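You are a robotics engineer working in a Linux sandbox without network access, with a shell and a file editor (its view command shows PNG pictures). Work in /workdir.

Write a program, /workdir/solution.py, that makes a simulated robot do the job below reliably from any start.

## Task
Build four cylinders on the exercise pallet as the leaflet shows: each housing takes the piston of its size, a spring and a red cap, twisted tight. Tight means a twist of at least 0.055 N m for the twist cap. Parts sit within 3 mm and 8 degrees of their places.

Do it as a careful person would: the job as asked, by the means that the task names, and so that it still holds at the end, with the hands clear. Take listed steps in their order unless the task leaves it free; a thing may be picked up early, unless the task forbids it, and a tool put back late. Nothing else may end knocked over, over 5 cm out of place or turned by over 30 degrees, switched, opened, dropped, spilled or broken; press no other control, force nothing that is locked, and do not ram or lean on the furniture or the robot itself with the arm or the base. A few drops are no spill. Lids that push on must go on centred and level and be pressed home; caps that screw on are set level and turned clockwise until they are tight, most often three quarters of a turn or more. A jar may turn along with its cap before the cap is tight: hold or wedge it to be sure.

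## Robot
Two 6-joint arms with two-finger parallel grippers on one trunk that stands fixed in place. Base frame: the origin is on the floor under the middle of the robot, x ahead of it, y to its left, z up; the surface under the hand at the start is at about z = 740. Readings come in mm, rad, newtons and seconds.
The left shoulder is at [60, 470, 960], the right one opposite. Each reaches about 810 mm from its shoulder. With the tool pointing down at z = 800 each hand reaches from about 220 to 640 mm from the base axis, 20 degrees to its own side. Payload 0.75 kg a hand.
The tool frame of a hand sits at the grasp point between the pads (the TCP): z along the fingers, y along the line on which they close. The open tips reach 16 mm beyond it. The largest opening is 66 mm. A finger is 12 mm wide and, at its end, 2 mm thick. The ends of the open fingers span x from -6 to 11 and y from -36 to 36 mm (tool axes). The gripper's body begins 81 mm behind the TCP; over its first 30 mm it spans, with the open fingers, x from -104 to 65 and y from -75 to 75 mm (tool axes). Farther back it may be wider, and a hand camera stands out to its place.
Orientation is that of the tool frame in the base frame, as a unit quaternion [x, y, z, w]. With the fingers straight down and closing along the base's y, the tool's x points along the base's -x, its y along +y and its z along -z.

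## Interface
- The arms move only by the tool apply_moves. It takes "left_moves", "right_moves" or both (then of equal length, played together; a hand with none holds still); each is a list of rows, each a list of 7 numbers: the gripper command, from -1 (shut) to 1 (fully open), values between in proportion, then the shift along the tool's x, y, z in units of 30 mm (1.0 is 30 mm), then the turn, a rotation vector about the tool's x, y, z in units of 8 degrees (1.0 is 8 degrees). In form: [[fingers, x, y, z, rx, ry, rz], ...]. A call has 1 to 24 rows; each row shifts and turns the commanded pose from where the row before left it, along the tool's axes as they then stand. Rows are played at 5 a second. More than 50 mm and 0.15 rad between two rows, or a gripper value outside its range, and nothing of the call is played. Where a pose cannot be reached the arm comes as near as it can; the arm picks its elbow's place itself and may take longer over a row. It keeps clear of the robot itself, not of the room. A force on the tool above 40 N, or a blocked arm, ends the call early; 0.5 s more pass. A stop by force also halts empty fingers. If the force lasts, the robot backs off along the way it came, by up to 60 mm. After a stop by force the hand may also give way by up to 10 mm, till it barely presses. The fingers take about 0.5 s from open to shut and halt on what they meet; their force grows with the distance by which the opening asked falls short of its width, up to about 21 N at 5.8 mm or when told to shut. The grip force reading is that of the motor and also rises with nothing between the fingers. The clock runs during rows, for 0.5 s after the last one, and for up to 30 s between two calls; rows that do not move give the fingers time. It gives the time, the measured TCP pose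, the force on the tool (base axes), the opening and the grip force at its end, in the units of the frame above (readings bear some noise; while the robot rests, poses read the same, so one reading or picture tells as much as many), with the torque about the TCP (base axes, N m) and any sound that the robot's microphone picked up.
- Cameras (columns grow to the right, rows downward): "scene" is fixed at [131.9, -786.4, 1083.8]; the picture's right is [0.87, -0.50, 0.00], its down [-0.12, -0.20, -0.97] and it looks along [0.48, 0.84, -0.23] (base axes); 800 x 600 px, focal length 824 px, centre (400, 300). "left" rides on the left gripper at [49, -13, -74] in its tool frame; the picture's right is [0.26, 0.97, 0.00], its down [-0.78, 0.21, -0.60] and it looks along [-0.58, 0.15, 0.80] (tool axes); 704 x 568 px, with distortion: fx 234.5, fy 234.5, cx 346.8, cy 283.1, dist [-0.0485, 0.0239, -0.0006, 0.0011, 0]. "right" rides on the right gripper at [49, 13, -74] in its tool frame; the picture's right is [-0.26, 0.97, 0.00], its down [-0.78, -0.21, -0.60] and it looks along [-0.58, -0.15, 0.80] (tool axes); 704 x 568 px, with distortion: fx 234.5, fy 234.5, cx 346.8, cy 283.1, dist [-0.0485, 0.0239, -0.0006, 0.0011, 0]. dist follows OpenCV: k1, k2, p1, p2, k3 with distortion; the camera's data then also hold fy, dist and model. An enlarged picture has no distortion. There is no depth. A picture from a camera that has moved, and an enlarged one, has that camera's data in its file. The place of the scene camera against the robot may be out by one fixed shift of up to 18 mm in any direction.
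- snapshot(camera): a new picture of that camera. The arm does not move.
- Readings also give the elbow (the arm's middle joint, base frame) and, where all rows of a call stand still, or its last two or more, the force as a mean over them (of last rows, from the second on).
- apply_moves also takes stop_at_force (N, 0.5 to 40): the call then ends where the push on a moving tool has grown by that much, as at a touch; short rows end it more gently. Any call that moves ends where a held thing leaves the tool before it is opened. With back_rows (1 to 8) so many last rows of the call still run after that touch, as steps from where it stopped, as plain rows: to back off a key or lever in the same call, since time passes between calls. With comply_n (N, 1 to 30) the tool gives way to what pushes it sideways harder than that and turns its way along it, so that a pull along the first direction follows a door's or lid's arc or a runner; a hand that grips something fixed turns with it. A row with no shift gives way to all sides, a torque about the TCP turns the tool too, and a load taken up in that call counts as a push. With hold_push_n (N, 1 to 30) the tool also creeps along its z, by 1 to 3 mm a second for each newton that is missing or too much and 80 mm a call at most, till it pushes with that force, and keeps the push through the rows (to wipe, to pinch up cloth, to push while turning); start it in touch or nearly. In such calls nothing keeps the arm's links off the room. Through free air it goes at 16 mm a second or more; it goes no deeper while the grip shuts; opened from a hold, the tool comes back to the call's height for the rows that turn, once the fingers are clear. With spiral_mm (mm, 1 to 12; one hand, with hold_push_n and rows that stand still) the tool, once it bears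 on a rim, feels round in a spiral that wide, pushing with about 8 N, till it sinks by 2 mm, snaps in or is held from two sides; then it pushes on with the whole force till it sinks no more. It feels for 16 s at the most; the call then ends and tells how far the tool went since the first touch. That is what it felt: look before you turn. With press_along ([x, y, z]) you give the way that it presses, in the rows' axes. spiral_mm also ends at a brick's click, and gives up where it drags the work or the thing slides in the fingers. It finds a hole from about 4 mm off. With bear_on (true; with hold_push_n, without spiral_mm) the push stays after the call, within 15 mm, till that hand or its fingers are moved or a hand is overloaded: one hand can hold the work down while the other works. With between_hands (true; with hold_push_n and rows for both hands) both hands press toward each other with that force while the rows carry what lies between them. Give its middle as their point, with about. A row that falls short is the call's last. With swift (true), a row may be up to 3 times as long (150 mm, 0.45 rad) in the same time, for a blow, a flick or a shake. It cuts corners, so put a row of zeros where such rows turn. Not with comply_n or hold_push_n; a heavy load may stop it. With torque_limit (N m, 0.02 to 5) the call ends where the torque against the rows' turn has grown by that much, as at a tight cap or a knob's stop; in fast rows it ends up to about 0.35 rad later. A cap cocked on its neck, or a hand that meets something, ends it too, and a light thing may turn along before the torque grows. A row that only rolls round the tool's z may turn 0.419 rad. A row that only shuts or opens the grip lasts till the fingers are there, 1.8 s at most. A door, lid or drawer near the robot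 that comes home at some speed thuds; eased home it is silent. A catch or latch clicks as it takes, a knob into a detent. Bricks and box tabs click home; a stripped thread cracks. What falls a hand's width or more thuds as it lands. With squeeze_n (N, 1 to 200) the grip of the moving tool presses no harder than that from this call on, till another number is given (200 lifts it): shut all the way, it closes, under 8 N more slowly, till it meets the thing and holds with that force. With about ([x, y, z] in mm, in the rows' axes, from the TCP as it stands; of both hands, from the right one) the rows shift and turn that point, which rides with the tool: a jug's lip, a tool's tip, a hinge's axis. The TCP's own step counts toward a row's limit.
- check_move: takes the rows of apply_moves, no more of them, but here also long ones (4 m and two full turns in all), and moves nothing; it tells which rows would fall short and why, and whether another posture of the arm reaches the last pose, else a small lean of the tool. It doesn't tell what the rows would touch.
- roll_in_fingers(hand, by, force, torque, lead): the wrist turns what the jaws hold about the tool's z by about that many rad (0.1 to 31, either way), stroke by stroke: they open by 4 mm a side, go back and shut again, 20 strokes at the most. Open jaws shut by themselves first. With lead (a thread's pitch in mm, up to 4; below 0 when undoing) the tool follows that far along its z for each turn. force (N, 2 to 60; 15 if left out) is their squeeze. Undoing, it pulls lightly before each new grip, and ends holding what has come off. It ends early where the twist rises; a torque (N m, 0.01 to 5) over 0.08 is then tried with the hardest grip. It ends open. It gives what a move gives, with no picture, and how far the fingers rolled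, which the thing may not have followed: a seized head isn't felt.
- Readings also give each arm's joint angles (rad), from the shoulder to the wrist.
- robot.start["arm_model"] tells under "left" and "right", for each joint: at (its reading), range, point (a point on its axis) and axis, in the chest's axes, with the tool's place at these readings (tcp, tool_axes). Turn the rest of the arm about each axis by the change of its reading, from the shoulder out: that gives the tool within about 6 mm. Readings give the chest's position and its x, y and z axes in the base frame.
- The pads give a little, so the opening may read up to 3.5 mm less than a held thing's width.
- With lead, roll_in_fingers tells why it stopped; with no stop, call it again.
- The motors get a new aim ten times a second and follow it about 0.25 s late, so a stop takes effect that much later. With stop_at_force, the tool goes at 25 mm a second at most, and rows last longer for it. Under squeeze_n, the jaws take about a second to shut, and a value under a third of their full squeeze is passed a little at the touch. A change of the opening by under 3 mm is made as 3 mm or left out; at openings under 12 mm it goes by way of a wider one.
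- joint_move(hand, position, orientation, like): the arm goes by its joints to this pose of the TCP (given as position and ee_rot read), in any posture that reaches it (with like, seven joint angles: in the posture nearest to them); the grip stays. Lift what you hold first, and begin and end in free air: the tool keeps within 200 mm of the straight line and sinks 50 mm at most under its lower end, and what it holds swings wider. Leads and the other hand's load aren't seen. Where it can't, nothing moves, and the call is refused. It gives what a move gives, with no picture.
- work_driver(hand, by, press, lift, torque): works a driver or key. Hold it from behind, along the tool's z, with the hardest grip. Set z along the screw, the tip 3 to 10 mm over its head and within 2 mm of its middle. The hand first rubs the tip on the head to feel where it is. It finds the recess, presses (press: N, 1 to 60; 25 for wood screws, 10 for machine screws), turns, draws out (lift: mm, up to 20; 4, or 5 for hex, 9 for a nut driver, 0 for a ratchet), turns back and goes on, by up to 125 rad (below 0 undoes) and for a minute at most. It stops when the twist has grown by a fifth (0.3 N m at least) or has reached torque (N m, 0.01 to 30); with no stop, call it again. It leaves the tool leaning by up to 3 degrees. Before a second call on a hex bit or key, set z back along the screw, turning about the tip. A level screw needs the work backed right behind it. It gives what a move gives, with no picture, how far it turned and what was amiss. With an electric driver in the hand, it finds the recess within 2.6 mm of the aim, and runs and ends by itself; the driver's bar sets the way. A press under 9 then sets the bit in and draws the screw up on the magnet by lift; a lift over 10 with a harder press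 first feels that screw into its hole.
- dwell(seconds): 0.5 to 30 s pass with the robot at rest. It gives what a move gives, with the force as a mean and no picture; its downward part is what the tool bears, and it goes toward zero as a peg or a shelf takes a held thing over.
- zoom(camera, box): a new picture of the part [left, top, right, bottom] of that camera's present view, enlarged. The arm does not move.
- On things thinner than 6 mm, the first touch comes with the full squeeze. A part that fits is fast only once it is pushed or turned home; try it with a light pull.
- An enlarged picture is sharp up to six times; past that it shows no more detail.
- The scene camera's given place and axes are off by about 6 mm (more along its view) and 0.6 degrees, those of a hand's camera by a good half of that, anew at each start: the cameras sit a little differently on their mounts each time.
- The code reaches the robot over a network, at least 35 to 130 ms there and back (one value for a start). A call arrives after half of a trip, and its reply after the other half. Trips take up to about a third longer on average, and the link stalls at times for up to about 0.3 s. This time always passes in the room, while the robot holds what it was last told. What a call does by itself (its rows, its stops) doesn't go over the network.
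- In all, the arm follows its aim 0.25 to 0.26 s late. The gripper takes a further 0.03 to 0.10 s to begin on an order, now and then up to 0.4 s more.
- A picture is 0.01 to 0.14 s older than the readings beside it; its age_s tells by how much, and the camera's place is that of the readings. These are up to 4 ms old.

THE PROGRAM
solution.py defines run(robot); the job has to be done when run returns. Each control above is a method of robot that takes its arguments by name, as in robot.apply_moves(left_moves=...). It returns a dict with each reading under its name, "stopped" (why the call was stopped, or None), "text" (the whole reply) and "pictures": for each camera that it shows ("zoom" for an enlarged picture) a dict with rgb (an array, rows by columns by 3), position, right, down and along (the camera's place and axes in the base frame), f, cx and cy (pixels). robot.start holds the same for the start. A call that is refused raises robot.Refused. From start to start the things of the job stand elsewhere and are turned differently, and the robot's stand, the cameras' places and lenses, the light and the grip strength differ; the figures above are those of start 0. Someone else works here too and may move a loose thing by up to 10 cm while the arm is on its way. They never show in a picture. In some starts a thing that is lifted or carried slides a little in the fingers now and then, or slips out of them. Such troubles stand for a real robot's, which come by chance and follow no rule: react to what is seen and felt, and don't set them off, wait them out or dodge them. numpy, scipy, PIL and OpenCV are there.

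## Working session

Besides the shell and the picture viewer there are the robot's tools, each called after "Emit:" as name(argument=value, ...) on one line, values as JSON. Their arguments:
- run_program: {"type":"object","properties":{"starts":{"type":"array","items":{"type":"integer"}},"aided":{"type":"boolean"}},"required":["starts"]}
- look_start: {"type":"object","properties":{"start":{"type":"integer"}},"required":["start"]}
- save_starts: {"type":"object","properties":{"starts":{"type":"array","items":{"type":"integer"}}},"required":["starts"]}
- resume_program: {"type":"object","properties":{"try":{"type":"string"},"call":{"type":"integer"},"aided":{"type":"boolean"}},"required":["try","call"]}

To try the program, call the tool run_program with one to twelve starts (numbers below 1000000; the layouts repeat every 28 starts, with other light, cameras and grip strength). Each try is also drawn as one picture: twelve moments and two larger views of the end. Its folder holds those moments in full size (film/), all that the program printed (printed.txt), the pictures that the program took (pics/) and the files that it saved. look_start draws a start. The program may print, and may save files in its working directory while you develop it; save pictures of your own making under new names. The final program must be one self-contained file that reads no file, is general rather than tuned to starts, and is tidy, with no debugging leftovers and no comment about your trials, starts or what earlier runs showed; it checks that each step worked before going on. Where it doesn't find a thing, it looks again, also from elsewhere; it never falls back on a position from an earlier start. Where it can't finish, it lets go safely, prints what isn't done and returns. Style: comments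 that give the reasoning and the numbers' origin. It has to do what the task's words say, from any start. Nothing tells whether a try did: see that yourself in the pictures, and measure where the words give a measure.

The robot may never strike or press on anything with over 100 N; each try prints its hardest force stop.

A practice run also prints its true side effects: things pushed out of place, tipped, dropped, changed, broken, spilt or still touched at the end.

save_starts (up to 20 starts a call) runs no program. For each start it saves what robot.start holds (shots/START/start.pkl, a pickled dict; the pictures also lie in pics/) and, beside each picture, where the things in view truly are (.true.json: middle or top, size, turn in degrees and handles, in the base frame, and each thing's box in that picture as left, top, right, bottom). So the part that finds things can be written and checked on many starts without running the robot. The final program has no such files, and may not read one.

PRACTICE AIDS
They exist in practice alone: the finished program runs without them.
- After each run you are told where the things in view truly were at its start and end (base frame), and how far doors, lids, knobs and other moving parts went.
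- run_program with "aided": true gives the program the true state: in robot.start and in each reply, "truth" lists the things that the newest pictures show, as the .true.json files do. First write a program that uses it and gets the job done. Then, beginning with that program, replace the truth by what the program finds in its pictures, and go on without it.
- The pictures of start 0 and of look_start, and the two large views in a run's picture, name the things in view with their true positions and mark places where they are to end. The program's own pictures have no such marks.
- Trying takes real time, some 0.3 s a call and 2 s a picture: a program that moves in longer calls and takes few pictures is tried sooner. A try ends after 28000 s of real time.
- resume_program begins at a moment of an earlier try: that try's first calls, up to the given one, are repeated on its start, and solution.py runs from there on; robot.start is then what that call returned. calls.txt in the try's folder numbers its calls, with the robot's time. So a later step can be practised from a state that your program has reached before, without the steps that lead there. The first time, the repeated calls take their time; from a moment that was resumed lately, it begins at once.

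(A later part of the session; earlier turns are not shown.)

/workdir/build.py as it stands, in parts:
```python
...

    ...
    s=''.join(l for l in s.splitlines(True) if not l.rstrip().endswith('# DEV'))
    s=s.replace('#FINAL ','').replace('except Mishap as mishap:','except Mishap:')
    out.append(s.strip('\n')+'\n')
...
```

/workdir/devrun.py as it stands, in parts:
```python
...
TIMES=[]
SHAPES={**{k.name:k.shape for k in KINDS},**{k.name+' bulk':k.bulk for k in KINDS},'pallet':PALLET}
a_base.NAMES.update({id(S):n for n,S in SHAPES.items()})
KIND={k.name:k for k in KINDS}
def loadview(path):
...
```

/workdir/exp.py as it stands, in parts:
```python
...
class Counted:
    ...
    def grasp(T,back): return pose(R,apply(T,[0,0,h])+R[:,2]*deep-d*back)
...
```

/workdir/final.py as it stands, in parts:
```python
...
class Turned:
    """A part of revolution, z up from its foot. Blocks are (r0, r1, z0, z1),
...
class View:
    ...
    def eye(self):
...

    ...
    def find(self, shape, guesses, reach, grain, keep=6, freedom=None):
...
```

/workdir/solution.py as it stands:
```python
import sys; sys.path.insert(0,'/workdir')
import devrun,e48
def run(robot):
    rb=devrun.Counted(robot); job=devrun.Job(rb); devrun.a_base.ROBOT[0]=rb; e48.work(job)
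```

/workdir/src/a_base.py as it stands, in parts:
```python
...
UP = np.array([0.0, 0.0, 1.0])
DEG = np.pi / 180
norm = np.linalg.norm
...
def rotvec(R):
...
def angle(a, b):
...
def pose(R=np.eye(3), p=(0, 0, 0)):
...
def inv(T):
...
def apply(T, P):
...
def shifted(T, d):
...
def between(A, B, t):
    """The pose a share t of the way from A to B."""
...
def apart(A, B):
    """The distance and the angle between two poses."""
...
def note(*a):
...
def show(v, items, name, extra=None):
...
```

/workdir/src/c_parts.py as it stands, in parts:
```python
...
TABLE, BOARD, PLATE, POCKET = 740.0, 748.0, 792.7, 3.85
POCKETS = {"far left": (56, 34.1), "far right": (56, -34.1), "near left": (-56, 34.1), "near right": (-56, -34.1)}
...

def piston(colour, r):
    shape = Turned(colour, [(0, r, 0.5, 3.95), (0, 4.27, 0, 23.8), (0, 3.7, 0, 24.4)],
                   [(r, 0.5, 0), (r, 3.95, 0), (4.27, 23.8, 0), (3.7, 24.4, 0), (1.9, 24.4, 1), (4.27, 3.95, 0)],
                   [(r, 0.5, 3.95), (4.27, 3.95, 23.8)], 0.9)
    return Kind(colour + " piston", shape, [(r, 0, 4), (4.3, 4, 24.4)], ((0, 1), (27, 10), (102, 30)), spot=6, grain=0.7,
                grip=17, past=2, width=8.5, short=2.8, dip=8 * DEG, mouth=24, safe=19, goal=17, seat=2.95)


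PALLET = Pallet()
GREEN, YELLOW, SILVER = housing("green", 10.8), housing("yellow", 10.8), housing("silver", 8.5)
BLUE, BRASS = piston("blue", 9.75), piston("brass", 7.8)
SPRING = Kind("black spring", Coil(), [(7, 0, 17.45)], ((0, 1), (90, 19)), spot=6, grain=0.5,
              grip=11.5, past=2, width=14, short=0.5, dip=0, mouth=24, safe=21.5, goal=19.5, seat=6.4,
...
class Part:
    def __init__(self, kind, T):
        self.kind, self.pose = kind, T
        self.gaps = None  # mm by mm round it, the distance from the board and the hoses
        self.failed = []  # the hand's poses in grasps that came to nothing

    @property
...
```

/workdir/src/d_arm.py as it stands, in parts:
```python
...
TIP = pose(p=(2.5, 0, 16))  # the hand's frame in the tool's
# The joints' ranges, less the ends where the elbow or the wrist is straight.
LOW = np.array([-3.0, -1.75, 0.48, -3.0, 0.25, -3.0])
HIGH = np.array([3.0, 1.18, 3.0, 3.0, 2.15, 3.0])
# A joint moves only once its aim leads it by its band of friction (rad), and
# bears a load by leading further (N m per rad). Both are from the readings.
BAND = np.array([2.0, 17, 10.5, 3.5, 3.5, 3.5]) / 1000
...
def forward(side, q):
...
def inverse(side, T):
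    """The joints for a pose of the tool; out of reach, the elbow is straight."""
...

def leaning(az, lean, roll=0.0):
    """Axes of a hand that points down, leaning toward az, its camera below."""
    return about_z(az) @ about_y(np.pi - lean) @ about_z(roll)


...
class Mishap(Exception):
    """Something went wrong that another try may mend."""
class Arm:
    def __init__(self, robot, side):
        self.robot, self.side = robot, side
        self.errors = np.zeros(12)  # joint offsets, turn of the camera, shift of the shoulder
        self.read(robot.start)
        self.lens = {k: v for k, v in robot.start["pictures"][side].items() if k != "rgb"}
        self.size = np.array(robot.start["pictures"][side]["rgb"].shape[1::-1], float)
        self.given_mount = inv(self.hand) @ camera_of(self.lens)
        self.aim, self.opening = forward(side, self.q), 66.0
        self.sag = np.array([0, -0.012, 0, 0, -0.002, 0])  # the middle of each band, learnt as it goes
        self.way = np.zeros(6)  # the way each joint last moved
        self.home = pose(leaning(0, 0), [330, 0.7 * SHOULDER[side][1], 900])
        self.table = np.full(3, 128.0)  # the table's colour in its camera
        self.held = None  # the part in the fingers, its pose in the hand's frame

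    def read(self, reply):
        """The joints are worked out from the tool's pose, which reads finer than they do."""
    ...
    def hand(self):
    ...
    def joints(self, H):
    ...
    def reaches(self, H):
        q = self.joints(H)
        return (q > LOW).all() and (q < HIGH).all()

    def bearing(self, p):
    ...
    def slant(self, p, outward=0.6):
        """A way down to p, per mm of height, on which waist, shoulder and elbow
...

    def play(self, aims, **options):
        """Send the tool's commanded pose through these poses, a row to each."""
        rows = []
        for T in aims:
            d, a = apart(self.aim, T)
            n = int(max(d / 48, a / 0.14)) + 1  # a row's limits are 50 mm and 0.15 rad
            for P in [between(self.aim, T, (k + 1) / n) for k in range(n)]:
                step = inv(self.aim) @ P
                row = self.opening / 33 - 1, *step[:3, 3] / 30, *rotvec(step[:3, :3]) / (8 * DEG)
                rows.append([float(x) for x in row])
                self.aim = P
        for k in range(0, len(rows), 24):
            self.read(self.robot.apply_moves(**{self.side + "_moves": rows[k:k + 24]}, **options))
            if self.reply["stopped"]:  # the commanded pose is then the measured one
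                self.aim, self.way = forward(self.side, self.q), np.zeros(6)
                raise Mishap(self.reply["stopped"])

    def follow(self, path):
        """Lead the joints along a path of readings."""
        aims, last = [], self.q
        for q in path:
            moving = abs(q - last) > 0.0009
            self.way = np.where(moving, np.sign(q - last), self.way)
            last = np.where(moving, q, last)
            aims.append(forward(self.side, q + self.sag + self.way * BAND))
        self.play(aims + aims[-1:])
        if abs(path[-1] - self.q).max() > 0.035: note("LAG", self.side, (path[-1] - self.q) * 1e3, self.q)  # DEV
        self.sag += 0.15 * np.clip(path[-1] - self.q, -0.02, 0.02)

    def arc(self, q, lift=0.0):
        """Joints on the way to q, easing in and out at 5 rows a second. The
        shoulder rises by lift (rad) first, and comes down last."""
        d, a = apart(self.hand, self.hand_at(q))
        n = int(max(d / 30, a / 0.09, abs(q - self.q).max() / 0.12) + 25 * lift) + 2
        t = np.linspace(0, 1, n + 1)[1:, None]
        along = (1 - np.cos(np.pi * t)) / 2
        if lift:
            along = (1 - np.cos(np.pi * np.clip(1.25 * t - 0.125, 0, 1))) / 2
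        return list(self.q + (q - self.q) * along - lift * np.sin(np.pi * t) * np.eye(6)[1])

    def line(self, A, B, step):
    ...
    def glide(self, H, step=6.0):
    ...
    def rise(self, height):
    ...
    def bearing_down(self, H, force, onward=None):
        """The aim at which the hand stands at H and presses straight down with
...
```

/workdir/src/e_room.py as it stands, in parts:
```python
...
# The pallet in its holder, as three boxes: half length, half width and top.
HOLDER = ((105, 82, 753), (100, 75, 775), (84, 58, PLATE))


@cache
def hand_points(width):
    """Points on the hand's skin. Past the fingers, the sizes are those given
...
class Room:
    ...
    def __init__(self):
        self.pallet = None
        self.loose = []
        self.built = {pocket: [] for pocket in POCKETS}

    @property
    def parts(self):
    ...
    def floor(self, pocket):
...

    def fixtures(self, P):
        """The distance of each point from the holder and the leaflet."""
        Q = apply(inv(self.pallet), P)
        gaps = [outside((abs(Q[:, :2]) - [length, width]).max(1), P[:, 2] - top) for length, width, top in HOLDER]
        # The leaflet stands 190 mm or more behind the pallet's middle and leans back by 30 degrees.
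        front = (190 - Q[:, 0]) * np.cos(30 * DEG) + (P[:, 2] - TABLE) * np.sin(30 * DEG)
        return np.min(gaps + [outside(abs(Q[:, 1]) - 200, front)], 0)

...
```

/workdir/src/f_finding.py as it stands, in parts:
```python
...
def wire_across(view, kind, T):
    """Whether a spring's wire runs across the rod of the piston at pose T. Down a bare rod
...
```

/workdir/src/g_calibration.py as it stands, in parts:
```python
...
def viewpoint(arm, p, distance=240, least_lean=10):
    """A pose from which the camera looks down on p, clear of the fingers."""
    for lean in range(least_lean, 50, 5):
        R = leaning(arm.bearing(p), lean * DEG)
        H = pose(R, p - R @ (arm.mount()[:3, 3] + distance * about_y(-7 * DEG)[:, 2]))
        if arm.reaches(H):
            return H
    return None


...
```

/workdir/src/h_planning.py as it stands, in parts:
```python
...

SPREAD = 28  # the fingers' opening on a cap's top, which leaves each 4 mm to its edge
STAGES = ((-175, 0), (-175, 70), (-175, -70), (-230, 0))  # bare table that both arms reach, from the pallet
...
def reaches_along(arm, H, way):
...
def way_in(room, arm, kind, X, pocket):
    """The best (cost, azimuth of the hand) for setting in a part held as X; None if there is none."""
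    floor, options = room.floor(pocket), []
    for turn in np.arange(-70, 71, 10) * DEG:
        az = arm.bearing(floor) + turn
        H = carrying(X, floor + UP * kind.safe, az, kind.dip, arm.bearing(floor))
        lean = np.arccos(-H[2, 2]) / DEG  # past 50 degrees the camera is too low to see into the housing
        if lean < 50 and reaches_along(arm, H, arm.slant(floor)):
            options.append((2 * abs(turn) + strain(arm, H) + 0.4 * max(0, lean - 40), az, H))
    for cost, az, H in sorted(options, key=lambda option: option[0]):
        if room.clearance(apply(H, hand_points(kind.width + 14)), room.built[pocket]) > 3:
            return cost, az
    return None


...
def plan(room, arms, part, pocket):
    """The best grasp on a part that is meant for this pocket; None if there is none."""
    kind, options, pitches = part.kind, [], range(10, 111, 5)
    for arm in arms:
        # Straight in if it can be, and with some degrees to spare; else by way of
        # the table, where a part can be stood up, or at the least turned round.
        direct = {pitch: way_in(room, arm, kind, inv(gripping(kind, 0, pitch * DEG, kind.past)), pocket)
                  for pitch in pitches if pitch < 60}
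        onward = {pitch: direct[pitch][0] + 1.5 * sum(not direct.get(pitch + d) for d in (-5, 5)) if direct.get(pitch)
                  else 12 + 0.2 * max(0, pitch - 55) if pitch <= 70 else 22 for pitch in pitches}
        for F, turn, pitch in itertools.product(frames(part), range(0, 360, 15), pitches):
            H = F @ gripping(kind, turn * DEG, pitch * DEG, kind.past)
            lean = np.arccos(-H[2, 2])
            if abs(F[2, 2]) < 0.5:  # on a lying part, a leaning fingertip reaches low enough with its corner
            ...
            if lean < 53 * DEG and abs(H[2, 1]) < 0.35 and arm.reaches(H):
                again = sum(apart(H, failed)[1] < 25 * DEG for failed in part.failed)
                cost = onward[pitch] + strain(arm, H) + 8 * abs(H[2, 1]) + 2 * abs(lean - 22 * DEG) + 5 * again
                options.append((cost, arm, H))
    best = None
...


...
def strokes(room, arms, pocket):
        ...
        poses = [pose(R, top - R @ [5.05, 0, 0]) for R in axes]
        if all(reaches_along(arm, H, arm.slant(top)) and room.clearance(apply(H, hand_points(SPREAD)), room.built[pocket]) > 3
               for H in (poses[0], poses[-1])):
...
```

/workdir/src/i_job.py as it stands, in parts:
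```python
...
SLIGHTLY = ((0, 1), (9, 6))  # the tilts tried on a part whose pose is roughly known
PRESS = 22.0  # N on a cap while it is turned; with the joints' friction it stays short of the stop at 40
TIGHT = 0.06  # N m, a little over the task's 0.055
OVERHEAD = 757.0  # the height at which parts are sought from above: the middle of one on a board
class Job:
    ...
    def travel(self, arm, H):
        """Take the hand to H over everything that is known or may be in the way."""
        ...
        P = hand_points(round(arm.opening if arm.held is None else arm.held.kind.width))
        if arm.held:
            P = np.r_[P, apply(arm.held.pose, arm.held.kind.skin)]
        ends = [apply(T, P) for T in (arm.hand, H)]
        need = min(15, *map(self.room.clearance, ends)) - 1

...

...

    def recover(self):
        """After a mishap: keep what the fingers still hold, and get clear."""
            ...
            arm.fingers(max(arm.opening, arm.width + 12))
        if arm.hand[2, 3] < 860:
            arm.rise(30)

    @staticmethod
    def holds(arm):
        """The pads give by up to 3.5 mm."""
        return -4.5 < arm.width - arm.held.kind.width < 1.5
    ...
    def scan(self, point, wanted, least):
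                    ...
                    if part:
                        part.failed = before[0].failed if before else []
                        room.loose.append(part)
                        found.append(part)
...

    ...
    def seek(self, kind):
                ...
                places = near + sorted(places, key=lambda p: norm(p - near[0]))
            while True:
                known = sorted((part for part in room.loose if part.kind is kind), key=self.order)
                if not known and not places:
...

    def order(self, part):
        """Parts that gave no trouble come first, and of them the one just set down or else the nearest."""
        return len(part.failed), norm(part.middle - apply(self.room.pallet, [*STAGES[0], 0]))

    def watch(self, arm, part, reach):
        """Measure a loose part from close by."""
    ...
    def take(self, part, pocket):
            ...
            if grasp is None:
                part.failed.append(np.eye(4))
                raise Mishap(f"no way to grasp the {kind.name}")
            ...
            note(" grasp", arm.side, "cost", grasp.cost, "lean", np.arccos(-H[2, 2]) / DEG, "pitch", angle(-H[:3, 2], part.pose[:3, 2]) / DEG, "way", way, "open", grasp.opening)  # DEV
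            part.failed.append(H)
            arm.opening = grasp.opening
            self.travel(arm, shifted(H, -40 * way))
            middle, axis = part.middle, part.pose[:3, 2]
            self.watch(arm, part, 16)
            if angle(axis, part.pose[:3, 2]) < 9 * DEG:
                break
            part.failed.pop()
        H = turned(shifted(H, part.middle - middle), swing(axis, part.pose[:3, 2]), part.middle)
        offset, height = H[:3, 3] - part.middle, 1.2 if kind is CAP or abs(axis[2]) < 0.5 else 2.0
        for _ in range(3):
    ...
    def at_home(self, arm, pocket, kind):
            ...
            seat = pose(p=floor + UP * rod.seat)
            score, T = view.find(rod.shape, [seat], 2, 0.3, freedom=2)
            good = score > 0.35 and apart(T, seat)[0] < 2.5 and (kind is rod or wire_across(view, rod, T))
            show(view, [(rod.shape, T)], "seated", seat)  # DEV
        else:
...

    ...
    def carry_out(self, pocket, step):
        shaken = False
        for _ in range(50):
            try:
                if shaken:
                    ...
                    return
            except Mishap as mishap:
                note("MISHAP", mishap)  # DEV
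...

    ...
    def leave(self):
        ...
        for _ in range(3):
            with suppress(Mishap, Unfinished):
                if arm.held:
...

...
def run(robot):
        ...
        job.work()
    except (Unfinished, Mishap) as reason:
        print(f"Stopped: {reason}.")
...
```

```bash
cd /workdir; python3 - <<'E'
def sub(path,a,b):
    s=open(path).read(); assert a in s,(path,a); open(path,'w').write(s.replace(a,b,1))
d='src/d_arm.py'
sub(d,'''# The joints' ranges, less the ends where the elbow or the wrist is straight.
LOW = np.array([-3.0, -1.75, 0.48, -3.0, 0.25, -3.0])
HIGH = np.array([3.0, 1.18, 3.0, 3.0, 2.15, 3.0])
''','''# The joints' ends, and the ranges for planning: these leave room for corrections,
# and keep the elbow and the wrist from getting straight.
ENDS = np.array([[-3.05, -1.81, 0.22, -3.05, 0.02, -3.05], [3.05, 1.22, 3.1, 3.05, 2.19, 3.05]])
RANGES = np.array([[-2.7, -1.7, 0.48, -2.7, 0.25, -2.7], [2.7, 1.18, 2.95, 2.7, 2.1, 2.7]])
''')
sub(d,'''def leaning(az''','''def within(q, bounds):
    return (q > bounds[0]).all() and (q < bounds[1]).all()


def leaning(az''')
sub(d,'''        q = self.joints(H)
        return (q > LOW).all() and (q < HIGH).all()
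''','''        return within(self.joints(H), RANGES)
''')
s=open(d).read()
a=s.index("    def play(self"); b=s.index("    def arc(self")
s=s[:a]+'''    def play(self, aims, **options):
        """Send the tool's commanded pose through these poses, a row to each."""
        poses, rows = [self.aim], []
        for T in aims:
            d, a = apart(poses[-1], T)
            n = int(max(d / 48, a / 0.14)) + 1  # a row's limits are 50 mm and 0.15 rad
            poses += [between(poses[-1], T, (k + 1) / n) for k in range(n)]
        for A, B in zip(poses, poses[1:]):
            if not within(inverse(self.side, B), ENDS):
                raise Mishap("a joint would come to its end")
            step = inv(A) @ B
            rows.append([float(x) for x in (self.opening / 33 - 1, *step[:3, 3] / 30, *rotvec(step[:3, :3]) / (8 * DEG))])
        for k in range(0, len(rows), 24):
            self.read(self.robot.apply_moves(**{self.side + "_moves": rows[k:k + 24]}, **options))
            self.aim = poses[min(k + 24, len(rows))]
            if self.reply["stopped"]:  # the commanded pose is then the measured one
                self.aim, self.way = self.aim_for(self.q), np.zeros(6)
                raise Mishap(self.reply["stopped"])
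            if "out of reach" in self.reply["text"]:
                self.fall_short()

    def aim_for(self, q):
        return forward(self.side, np.clip(q, ENDS[0] + 0.01, ENDS[1] - 0.01))

    def fall_short(self):
        """The robot has then changed its commanded pose, which can only be guessed until anchor sets it."""
        self.aim, self.way, self.adrift = self.aim_for(self.q + self.sag), np.zeros(6), True
        raise Mishap("the arm fell short")

    def anchor(self):
        """Set the commanded pose outright. The hand must be in free air."""
        quaternion = Rotation.from_matrix(self.aim[:3, :3]).as_quat()
        self.read(self.robot.joint_move(hand=self.side, position=self.aim[:3, 3].tolist(), orientation=quaternion.tolist(),
                                        like=self.reply[self.side + "_joint angles"]))
        self.adrift = False

    def follow(self, path):
        """Lead the joints along a path of readings."""
        aims, last = [], self.q
        for q in path:
            moving = abs(q - last) > 0.0009
            self.way = np.where(moving, np.sign(q - last), self.way)
            last = np.where(moving, q, last)
            aims.append(self.aim_for(q + self.sag + self.way * BAND))
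        self.play(aims + aims[-1:])
        if abs(path[-1] - self.q).max() > 0.045: note("LAG", self.side, (path[-1] - self.q) * 1e3, self.q)  # DEV
        if abs(path[-1] - self.q).max() > 0.08 and not self.adrift:  # friction makes half of that at the most
            self.fall_short()
        self.sag += 0.15 * np.clip(path[-1] - self.q, -0.02, 0.02)

'''+s[b:]
s=s.replace("        self.way = np.zeros(6)  # the way each joint last moved\n","        self.way = np.zeros(6)  # the way each joint last moved\n        self.adrift = False\n")
open(d,'w').write(s)

e='src/e_room.py'
sub(e,'''HOLDER = ((105, 82, 753), (100, 75, 775), (84, 58, PLATE))
''','''HOLDER = ((105, 82, 753), (100, 75, 775), (84, 58, PLATE))
BODY = 155.0  # check_move finds the hand clear of the robot's body when all of it is ahead of this x
''')
sub(e,'''"""The distance of each point from the holder and the leaflet."""''','''"""The distance of each point from the holder, the leaflet and the robot's body."""''')
sub(e,"front)], 0)","front), P[:, 0] - BODY], 0)")
sub(e,'''        self.built = {pocket: [] for pocket in POCKETS}
''','''        self.built = {pocket: [] for pocket in POCKETS}
        self.tried = []  # the hand's poses in the grasps made for the present step
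''')
sub(e,'''    def fixtures(self''','''    def tried_on(self, part):
        return [H for H in self.tried if norm(H[:3, 3] - part.middle) < 25]

    def fixtures(self''')
sub('src/c_parts.py',"        self.failed = []  # the hand's poses in grasps that came to nothing\n","")
sub('src/g_calibration.py',"        if arm.reaches(H):\n            return H\n    return None","        if arm.reaches(H) and apply(H, hand_points(66))[:, 0].min() > BODY:\n            return H\n    return None")
h='src/h_planning.py'
sub(h,"for failed in part.failed)","for failed in room.tried_on(part))")
sub(h,'''        if all(reaches_along(arm, H, arm.slant(top)) and room''','''        if all(reaches_along(arm, H, arm.slant(top)) and within(inverse(arm.side, arm.bearing_down(H, PRESS)), RANGES)
               and room''')
sub(h,"room.built[pocket]) > 3\n               for H in","room.built[pocket]) > 3 for H in")
j='src/i_job.py'
sub(j,"PRESS = 22.0  # N on a cap while it is turned; with the joints' friction it stays short of the stop at 40\n","")
sub(h,"SPREAD = ","PRESS = 22.0  # N on a cap while it is turned; with the joints' friction it stays short of the stop at 40\nSPREAD = ")
sub(j,'''        if arm.hand[2, 3] < 860:
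            arm.rise(30)
''','''        if arm.hand[2, 3] < 860:
            with suppress(Mishap):  # a joint may be at its end
                arm.rise(30)
        if arm.adrift:
            arm.anchor()
''')
sub(j,'''                        part.failed = before[0].failed if before else []
''','')
sub(j,"return len(part.failed), norm","return len(self.room.tried_on(part)), norm")
sub(j,"part.failed.append(np.eye(4))","self.room.tried.append(pose(p=part.middle))")
sub(j,'''            part.failed.append(H)
            arm.opening = grasp.opening
            self.travel(arm, shifted(H, -40 * way))
            middle, axis = part.middle, part.pose[:3, 2]
            self.watch(arm, part, 16)
            if angle(axis, part.pose[:3, 2]) < 9 * DEG:
                break
            part.failed.pop()
''','''            self.room.tried.append(H)
            arm.opening = grasp.opening
            # The part is sure to show between the fingers only from straight behind the grasp.
            behind = shifted(H, 40 * H[:3, 2] / H[2, 2])
            self.travel(arm, behind if arm.reaches(behind) else shifted(H, -40 * way))
            middle, axis = part.middle, part.pose[:3, 2]
            self.watch(arm, part, 16)
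            if angle(axis, part.pose[:3, 2]) < 9 * DEG:
                break
            self.room.tried.pop()
''')
sub(j,'''        offset, height = H[:3, 3]''','''        if apart(arm.hand, shifted(H, -40 * way))[0] > 12:
            arm.glide(shifted(H, -36 * way), 10)
        offset, height = H[:3, 3]''')
sub(j,'''            while True:
                known =''','''            for _ in range(50):
                known =''')
sub(j,"        shaken = False\n        for _ in range(50):","        shaken, self.room.tried = False, []\n        for _ in range(50):")
sub(j,"            except Mishap as mishap:","            except (Mishap, self.arm.robot.Refused) as mishap:")
sub(j,"with suppress(Mishap, Unfinished):","with suppress(Mishap, Unfinished, arm.robot.Refused):")
sub(j,"                if arm.held:\n                    self.recover()\n","                if arm.held or arm.adrift:\n                    self.recover()\n")
sub(j,"except (Unfinished, Mishap) as reason","except (Unfinished, Mishap, robot.Refused) as reason")
sub(j,'''            score, T = view.find(rod.shape, [seat], 2, 0.3, freedom=2)
            good = score > 0.35 and apart(T, seat)[0] < 2.5 and (kind is rod or wire_across(view, rod, T))
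            show(view, [(rod.shape, T)], "seated", seat)  # DEV''','''            score, T = view.find(ROD_ENDS[rod], [seat], 10, 0.3, freedom=2)
            good = score > 0.4 and apart(T, seat)[0] < 2.5 and (kind is rod or wire_across(view, rod, T))
            show(view, [(ROD_ENDS[rod], T)], "seated", seat)  # DEV''')
c='src/c_parts.py'
sub(c,"def piston(colour, r):","def piston(colour, r, dip):")
sub(c,"short=2.8, dip=8 * DEG, mouth=24","short=2.8, dip=dip * DEG, mouth=24")
sub(c,'''BLUE, BRASS = piston("blue", 9.75), piston("brass", 7.8)
''','''BLUE, BRASS = piston("blue", 9.75, 7), piston("brass", 7.8, 4)  # the brass one has less play, and wedges if tipped far
ROD_ENDS = {kind: Turned(kind.shape.colour, [(0, 4.27, 0, 23.8), (0, 3.7, 0, 24.4)],
                         [(4.27, 23.8, 0), (3.7, 24.4, 0), (1.9, 24.4, 1)], [(4.27, 22, 23.8)], 0.4) for kind in (BLUE, BRASS)}
''')
sub('devrun.py',"'pallet':PALLET}","'pallet':PALLET,'blue end':ROD_ENDS[BLUE],'brass end':ROD_ENDS[BRASS]}")
sub('build.py',"'except Mishap as mishap:','except Mishap:'","' as mishap:',':'")
E
cat > t50.py <<'E'
from dv import *
for f in sorted(glob.glob('runs/04[246]_start*/x*_seated.npz')):
    v,items,seat=loadview(f); n=items[0][0]
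    if 'housing' in n or 'cap' in n: continue
    k=KIND[n]; floor=seat[:3,3]-UP*k.seat
    hs=[ (S,T) for S,T in v.covers if getattr(S,'colour',None) in('green','yellow','silver') and norm(T[:3,3]-floor)<6][0]
    pk=BRASS if hs[0].colour=='silver' else BLUE
    v.covers=[c for c in v.covers if not(getattr(c[0],'colour',None) in('blue','brass') and norm(c[1][:2,3]-floor[:2])<6)]
    S=pose(p=floor+UP*pk.seat); s,T=v.find(ROD_ENDS[pk],[S],10,.3,freedom=2)
    print(f[5:23],n,'%.2f'%s,(T[:3,3]-S[:3,3]).round(1),'%.1f'%apart(T,S)[0],wire_across(v,pk,T))
E
python3 t50.py
```

```text
042_start17/x0214_ brass piston 0.62 [-0.9  0.6 -1.3] 1.7 False
042_start17/x0240_ blue piston 0.55 [ 0.2  0.5 -0.1] 0.6 False
042_start17/x0267_ blue piston 0.56 [-0.2 -0.1  0. ] 0.2 False
042_start17/x0309_ blue piston 0.59 [0.3 0.3 0.2] 0.4 False
042_start17/x0376_ black spring 0.61 [-0.2  0.3 -0.3] 0.5 True
042_start17/x0444_ black spring 0.52 [-0.3  0.5  0.1] 0.6 True
042_start17/x0494_ black spring 0.60 [ 0.1 -0.1  0.2] 0.3 True
044_start17/x0558_ blue piston 0.56 [-0.4 -0.2 -0.7] 0.8 True
046_start113/x0195 brass piston 0.62 [ 0.   0.1 -0. ] 0.1 False
046_start113/x0222 blue piston 0.51 [ 0.3  0.8 -0.4] 1.0 False
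046_start113/x0250 blue piston 0.52 [-0.2  0.2 -0.8] 0.9 False
046_start113/x0280 blue piston 0.56 [0.3 0.2 0.4] 0.5 False
046_start114/x0167 brass piston 0.62 [-0.3 -0.1  0. ] 0.3 False
046_start114/x0303 blue piston 0.44 [-0.4 -0.4 -0.7] 0.8 False
046_start115/x0173 brass piston 0.71 [-0.2  0.4 -0. ] 0.5 False
046_start115/x0218 blue piston 0.57 [-0.4  0.3 -0.8] 1.0 False
046_start115/x0244 blue piston 0.64 [-0.4  0.3 -0.4] 0.7 False
046_start116/x0187 brass piston 0.40 [ 3.  -3.4  6.3] 7.7 False
046_start116/x0190 brass piston 0.41 [ 3.3 -3.4  7. ] 8.5 False
046_start116/x0218 blue piston 0.61 [-0.4 -0.2 -0.7] 0.8 False
046_start116/x0244 blue piston 0.70 [ 0.1 -0.1  0.4] 0.4 False
```

```bash
cd /workdir && ls && cat go.sh && cat sm.sh && wc -l src/*.py && ls runs | tail -12
```

```text
__pycache__
build.py
cal.py
dev.py
devrun.py
dv.py
e45.py
e47.py
e48.py
exp.py
final.py
go.sh
kin_t.py
lg.sh
lst.py
montage.py
off.pkl
old
pics
runs
shots
sm.sh
solution.py
src
src_bak_044
start0
t1.py
t10.py
t11.py
t12.py
t13.py
t14.py
t15.py
t16.py
t17.py
t18.py
t19.py
t2.py
t20.py
t21.py
t22.py
t3.py
t30.py
t31.py
t32.py
t33.py
t34.py
t35.py
t4.py
t40.py
t41.py
t44.py
t49.py
t5.py
t50.py
t6.py
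t7.py
t8.py
t9.py
v
vis.py
vt.py
#!/bin/bash
# go.sh [resume-run ck] stop
if [ $# -ge 3 ]; then R="resume='$1/ck_$2.pkl',"; grep "===== ${2//_/ }" runs/$1/log.txt; S=$3; else R=""; S=$1; fi
printf "import sys; sys.path.insert(0,'/workdir')\nimport devrun\ndef run(robot): devrun.main(robot,${R}stop='$S')\n" > /workdir/solution.py
cd /workdir; python3 -c "import devrun"
#!/bin/bash
for d in /workdir/runs/${1}_*; do echo "## $(basename $d) $(grep '=====' $d/log.txt | tail -1) $(grep cpu $d/log.txt | cut -d' ' -f2-)"; grep "MISHAP\|STOPPED\|SOUND\|GONE\|astray\|False\|Error\|Unfinished\|spare -\|LAG" $d/log.txt | cut -c1-${2:-120}; grep GAIN $d/log.txt | cut -d' ' -f4- | tr '\n' '|'; echo; done
  113 src/a_base.py
  301 src/b_vision.py
  134 src/c_parts.py
  261 src/d_arm.py
   61 src/e_room.py
   88 src/f_finding.py
  133 src/g_calibration.py
  153 src/h_planning.py
  486 src/i_job.py
 1730 total
040_start17
041_start17
042_start17
043_start17
044_start17
045_start17
046_start113
046_start114
046_start115
046_start116
047_start114
048_start114
```

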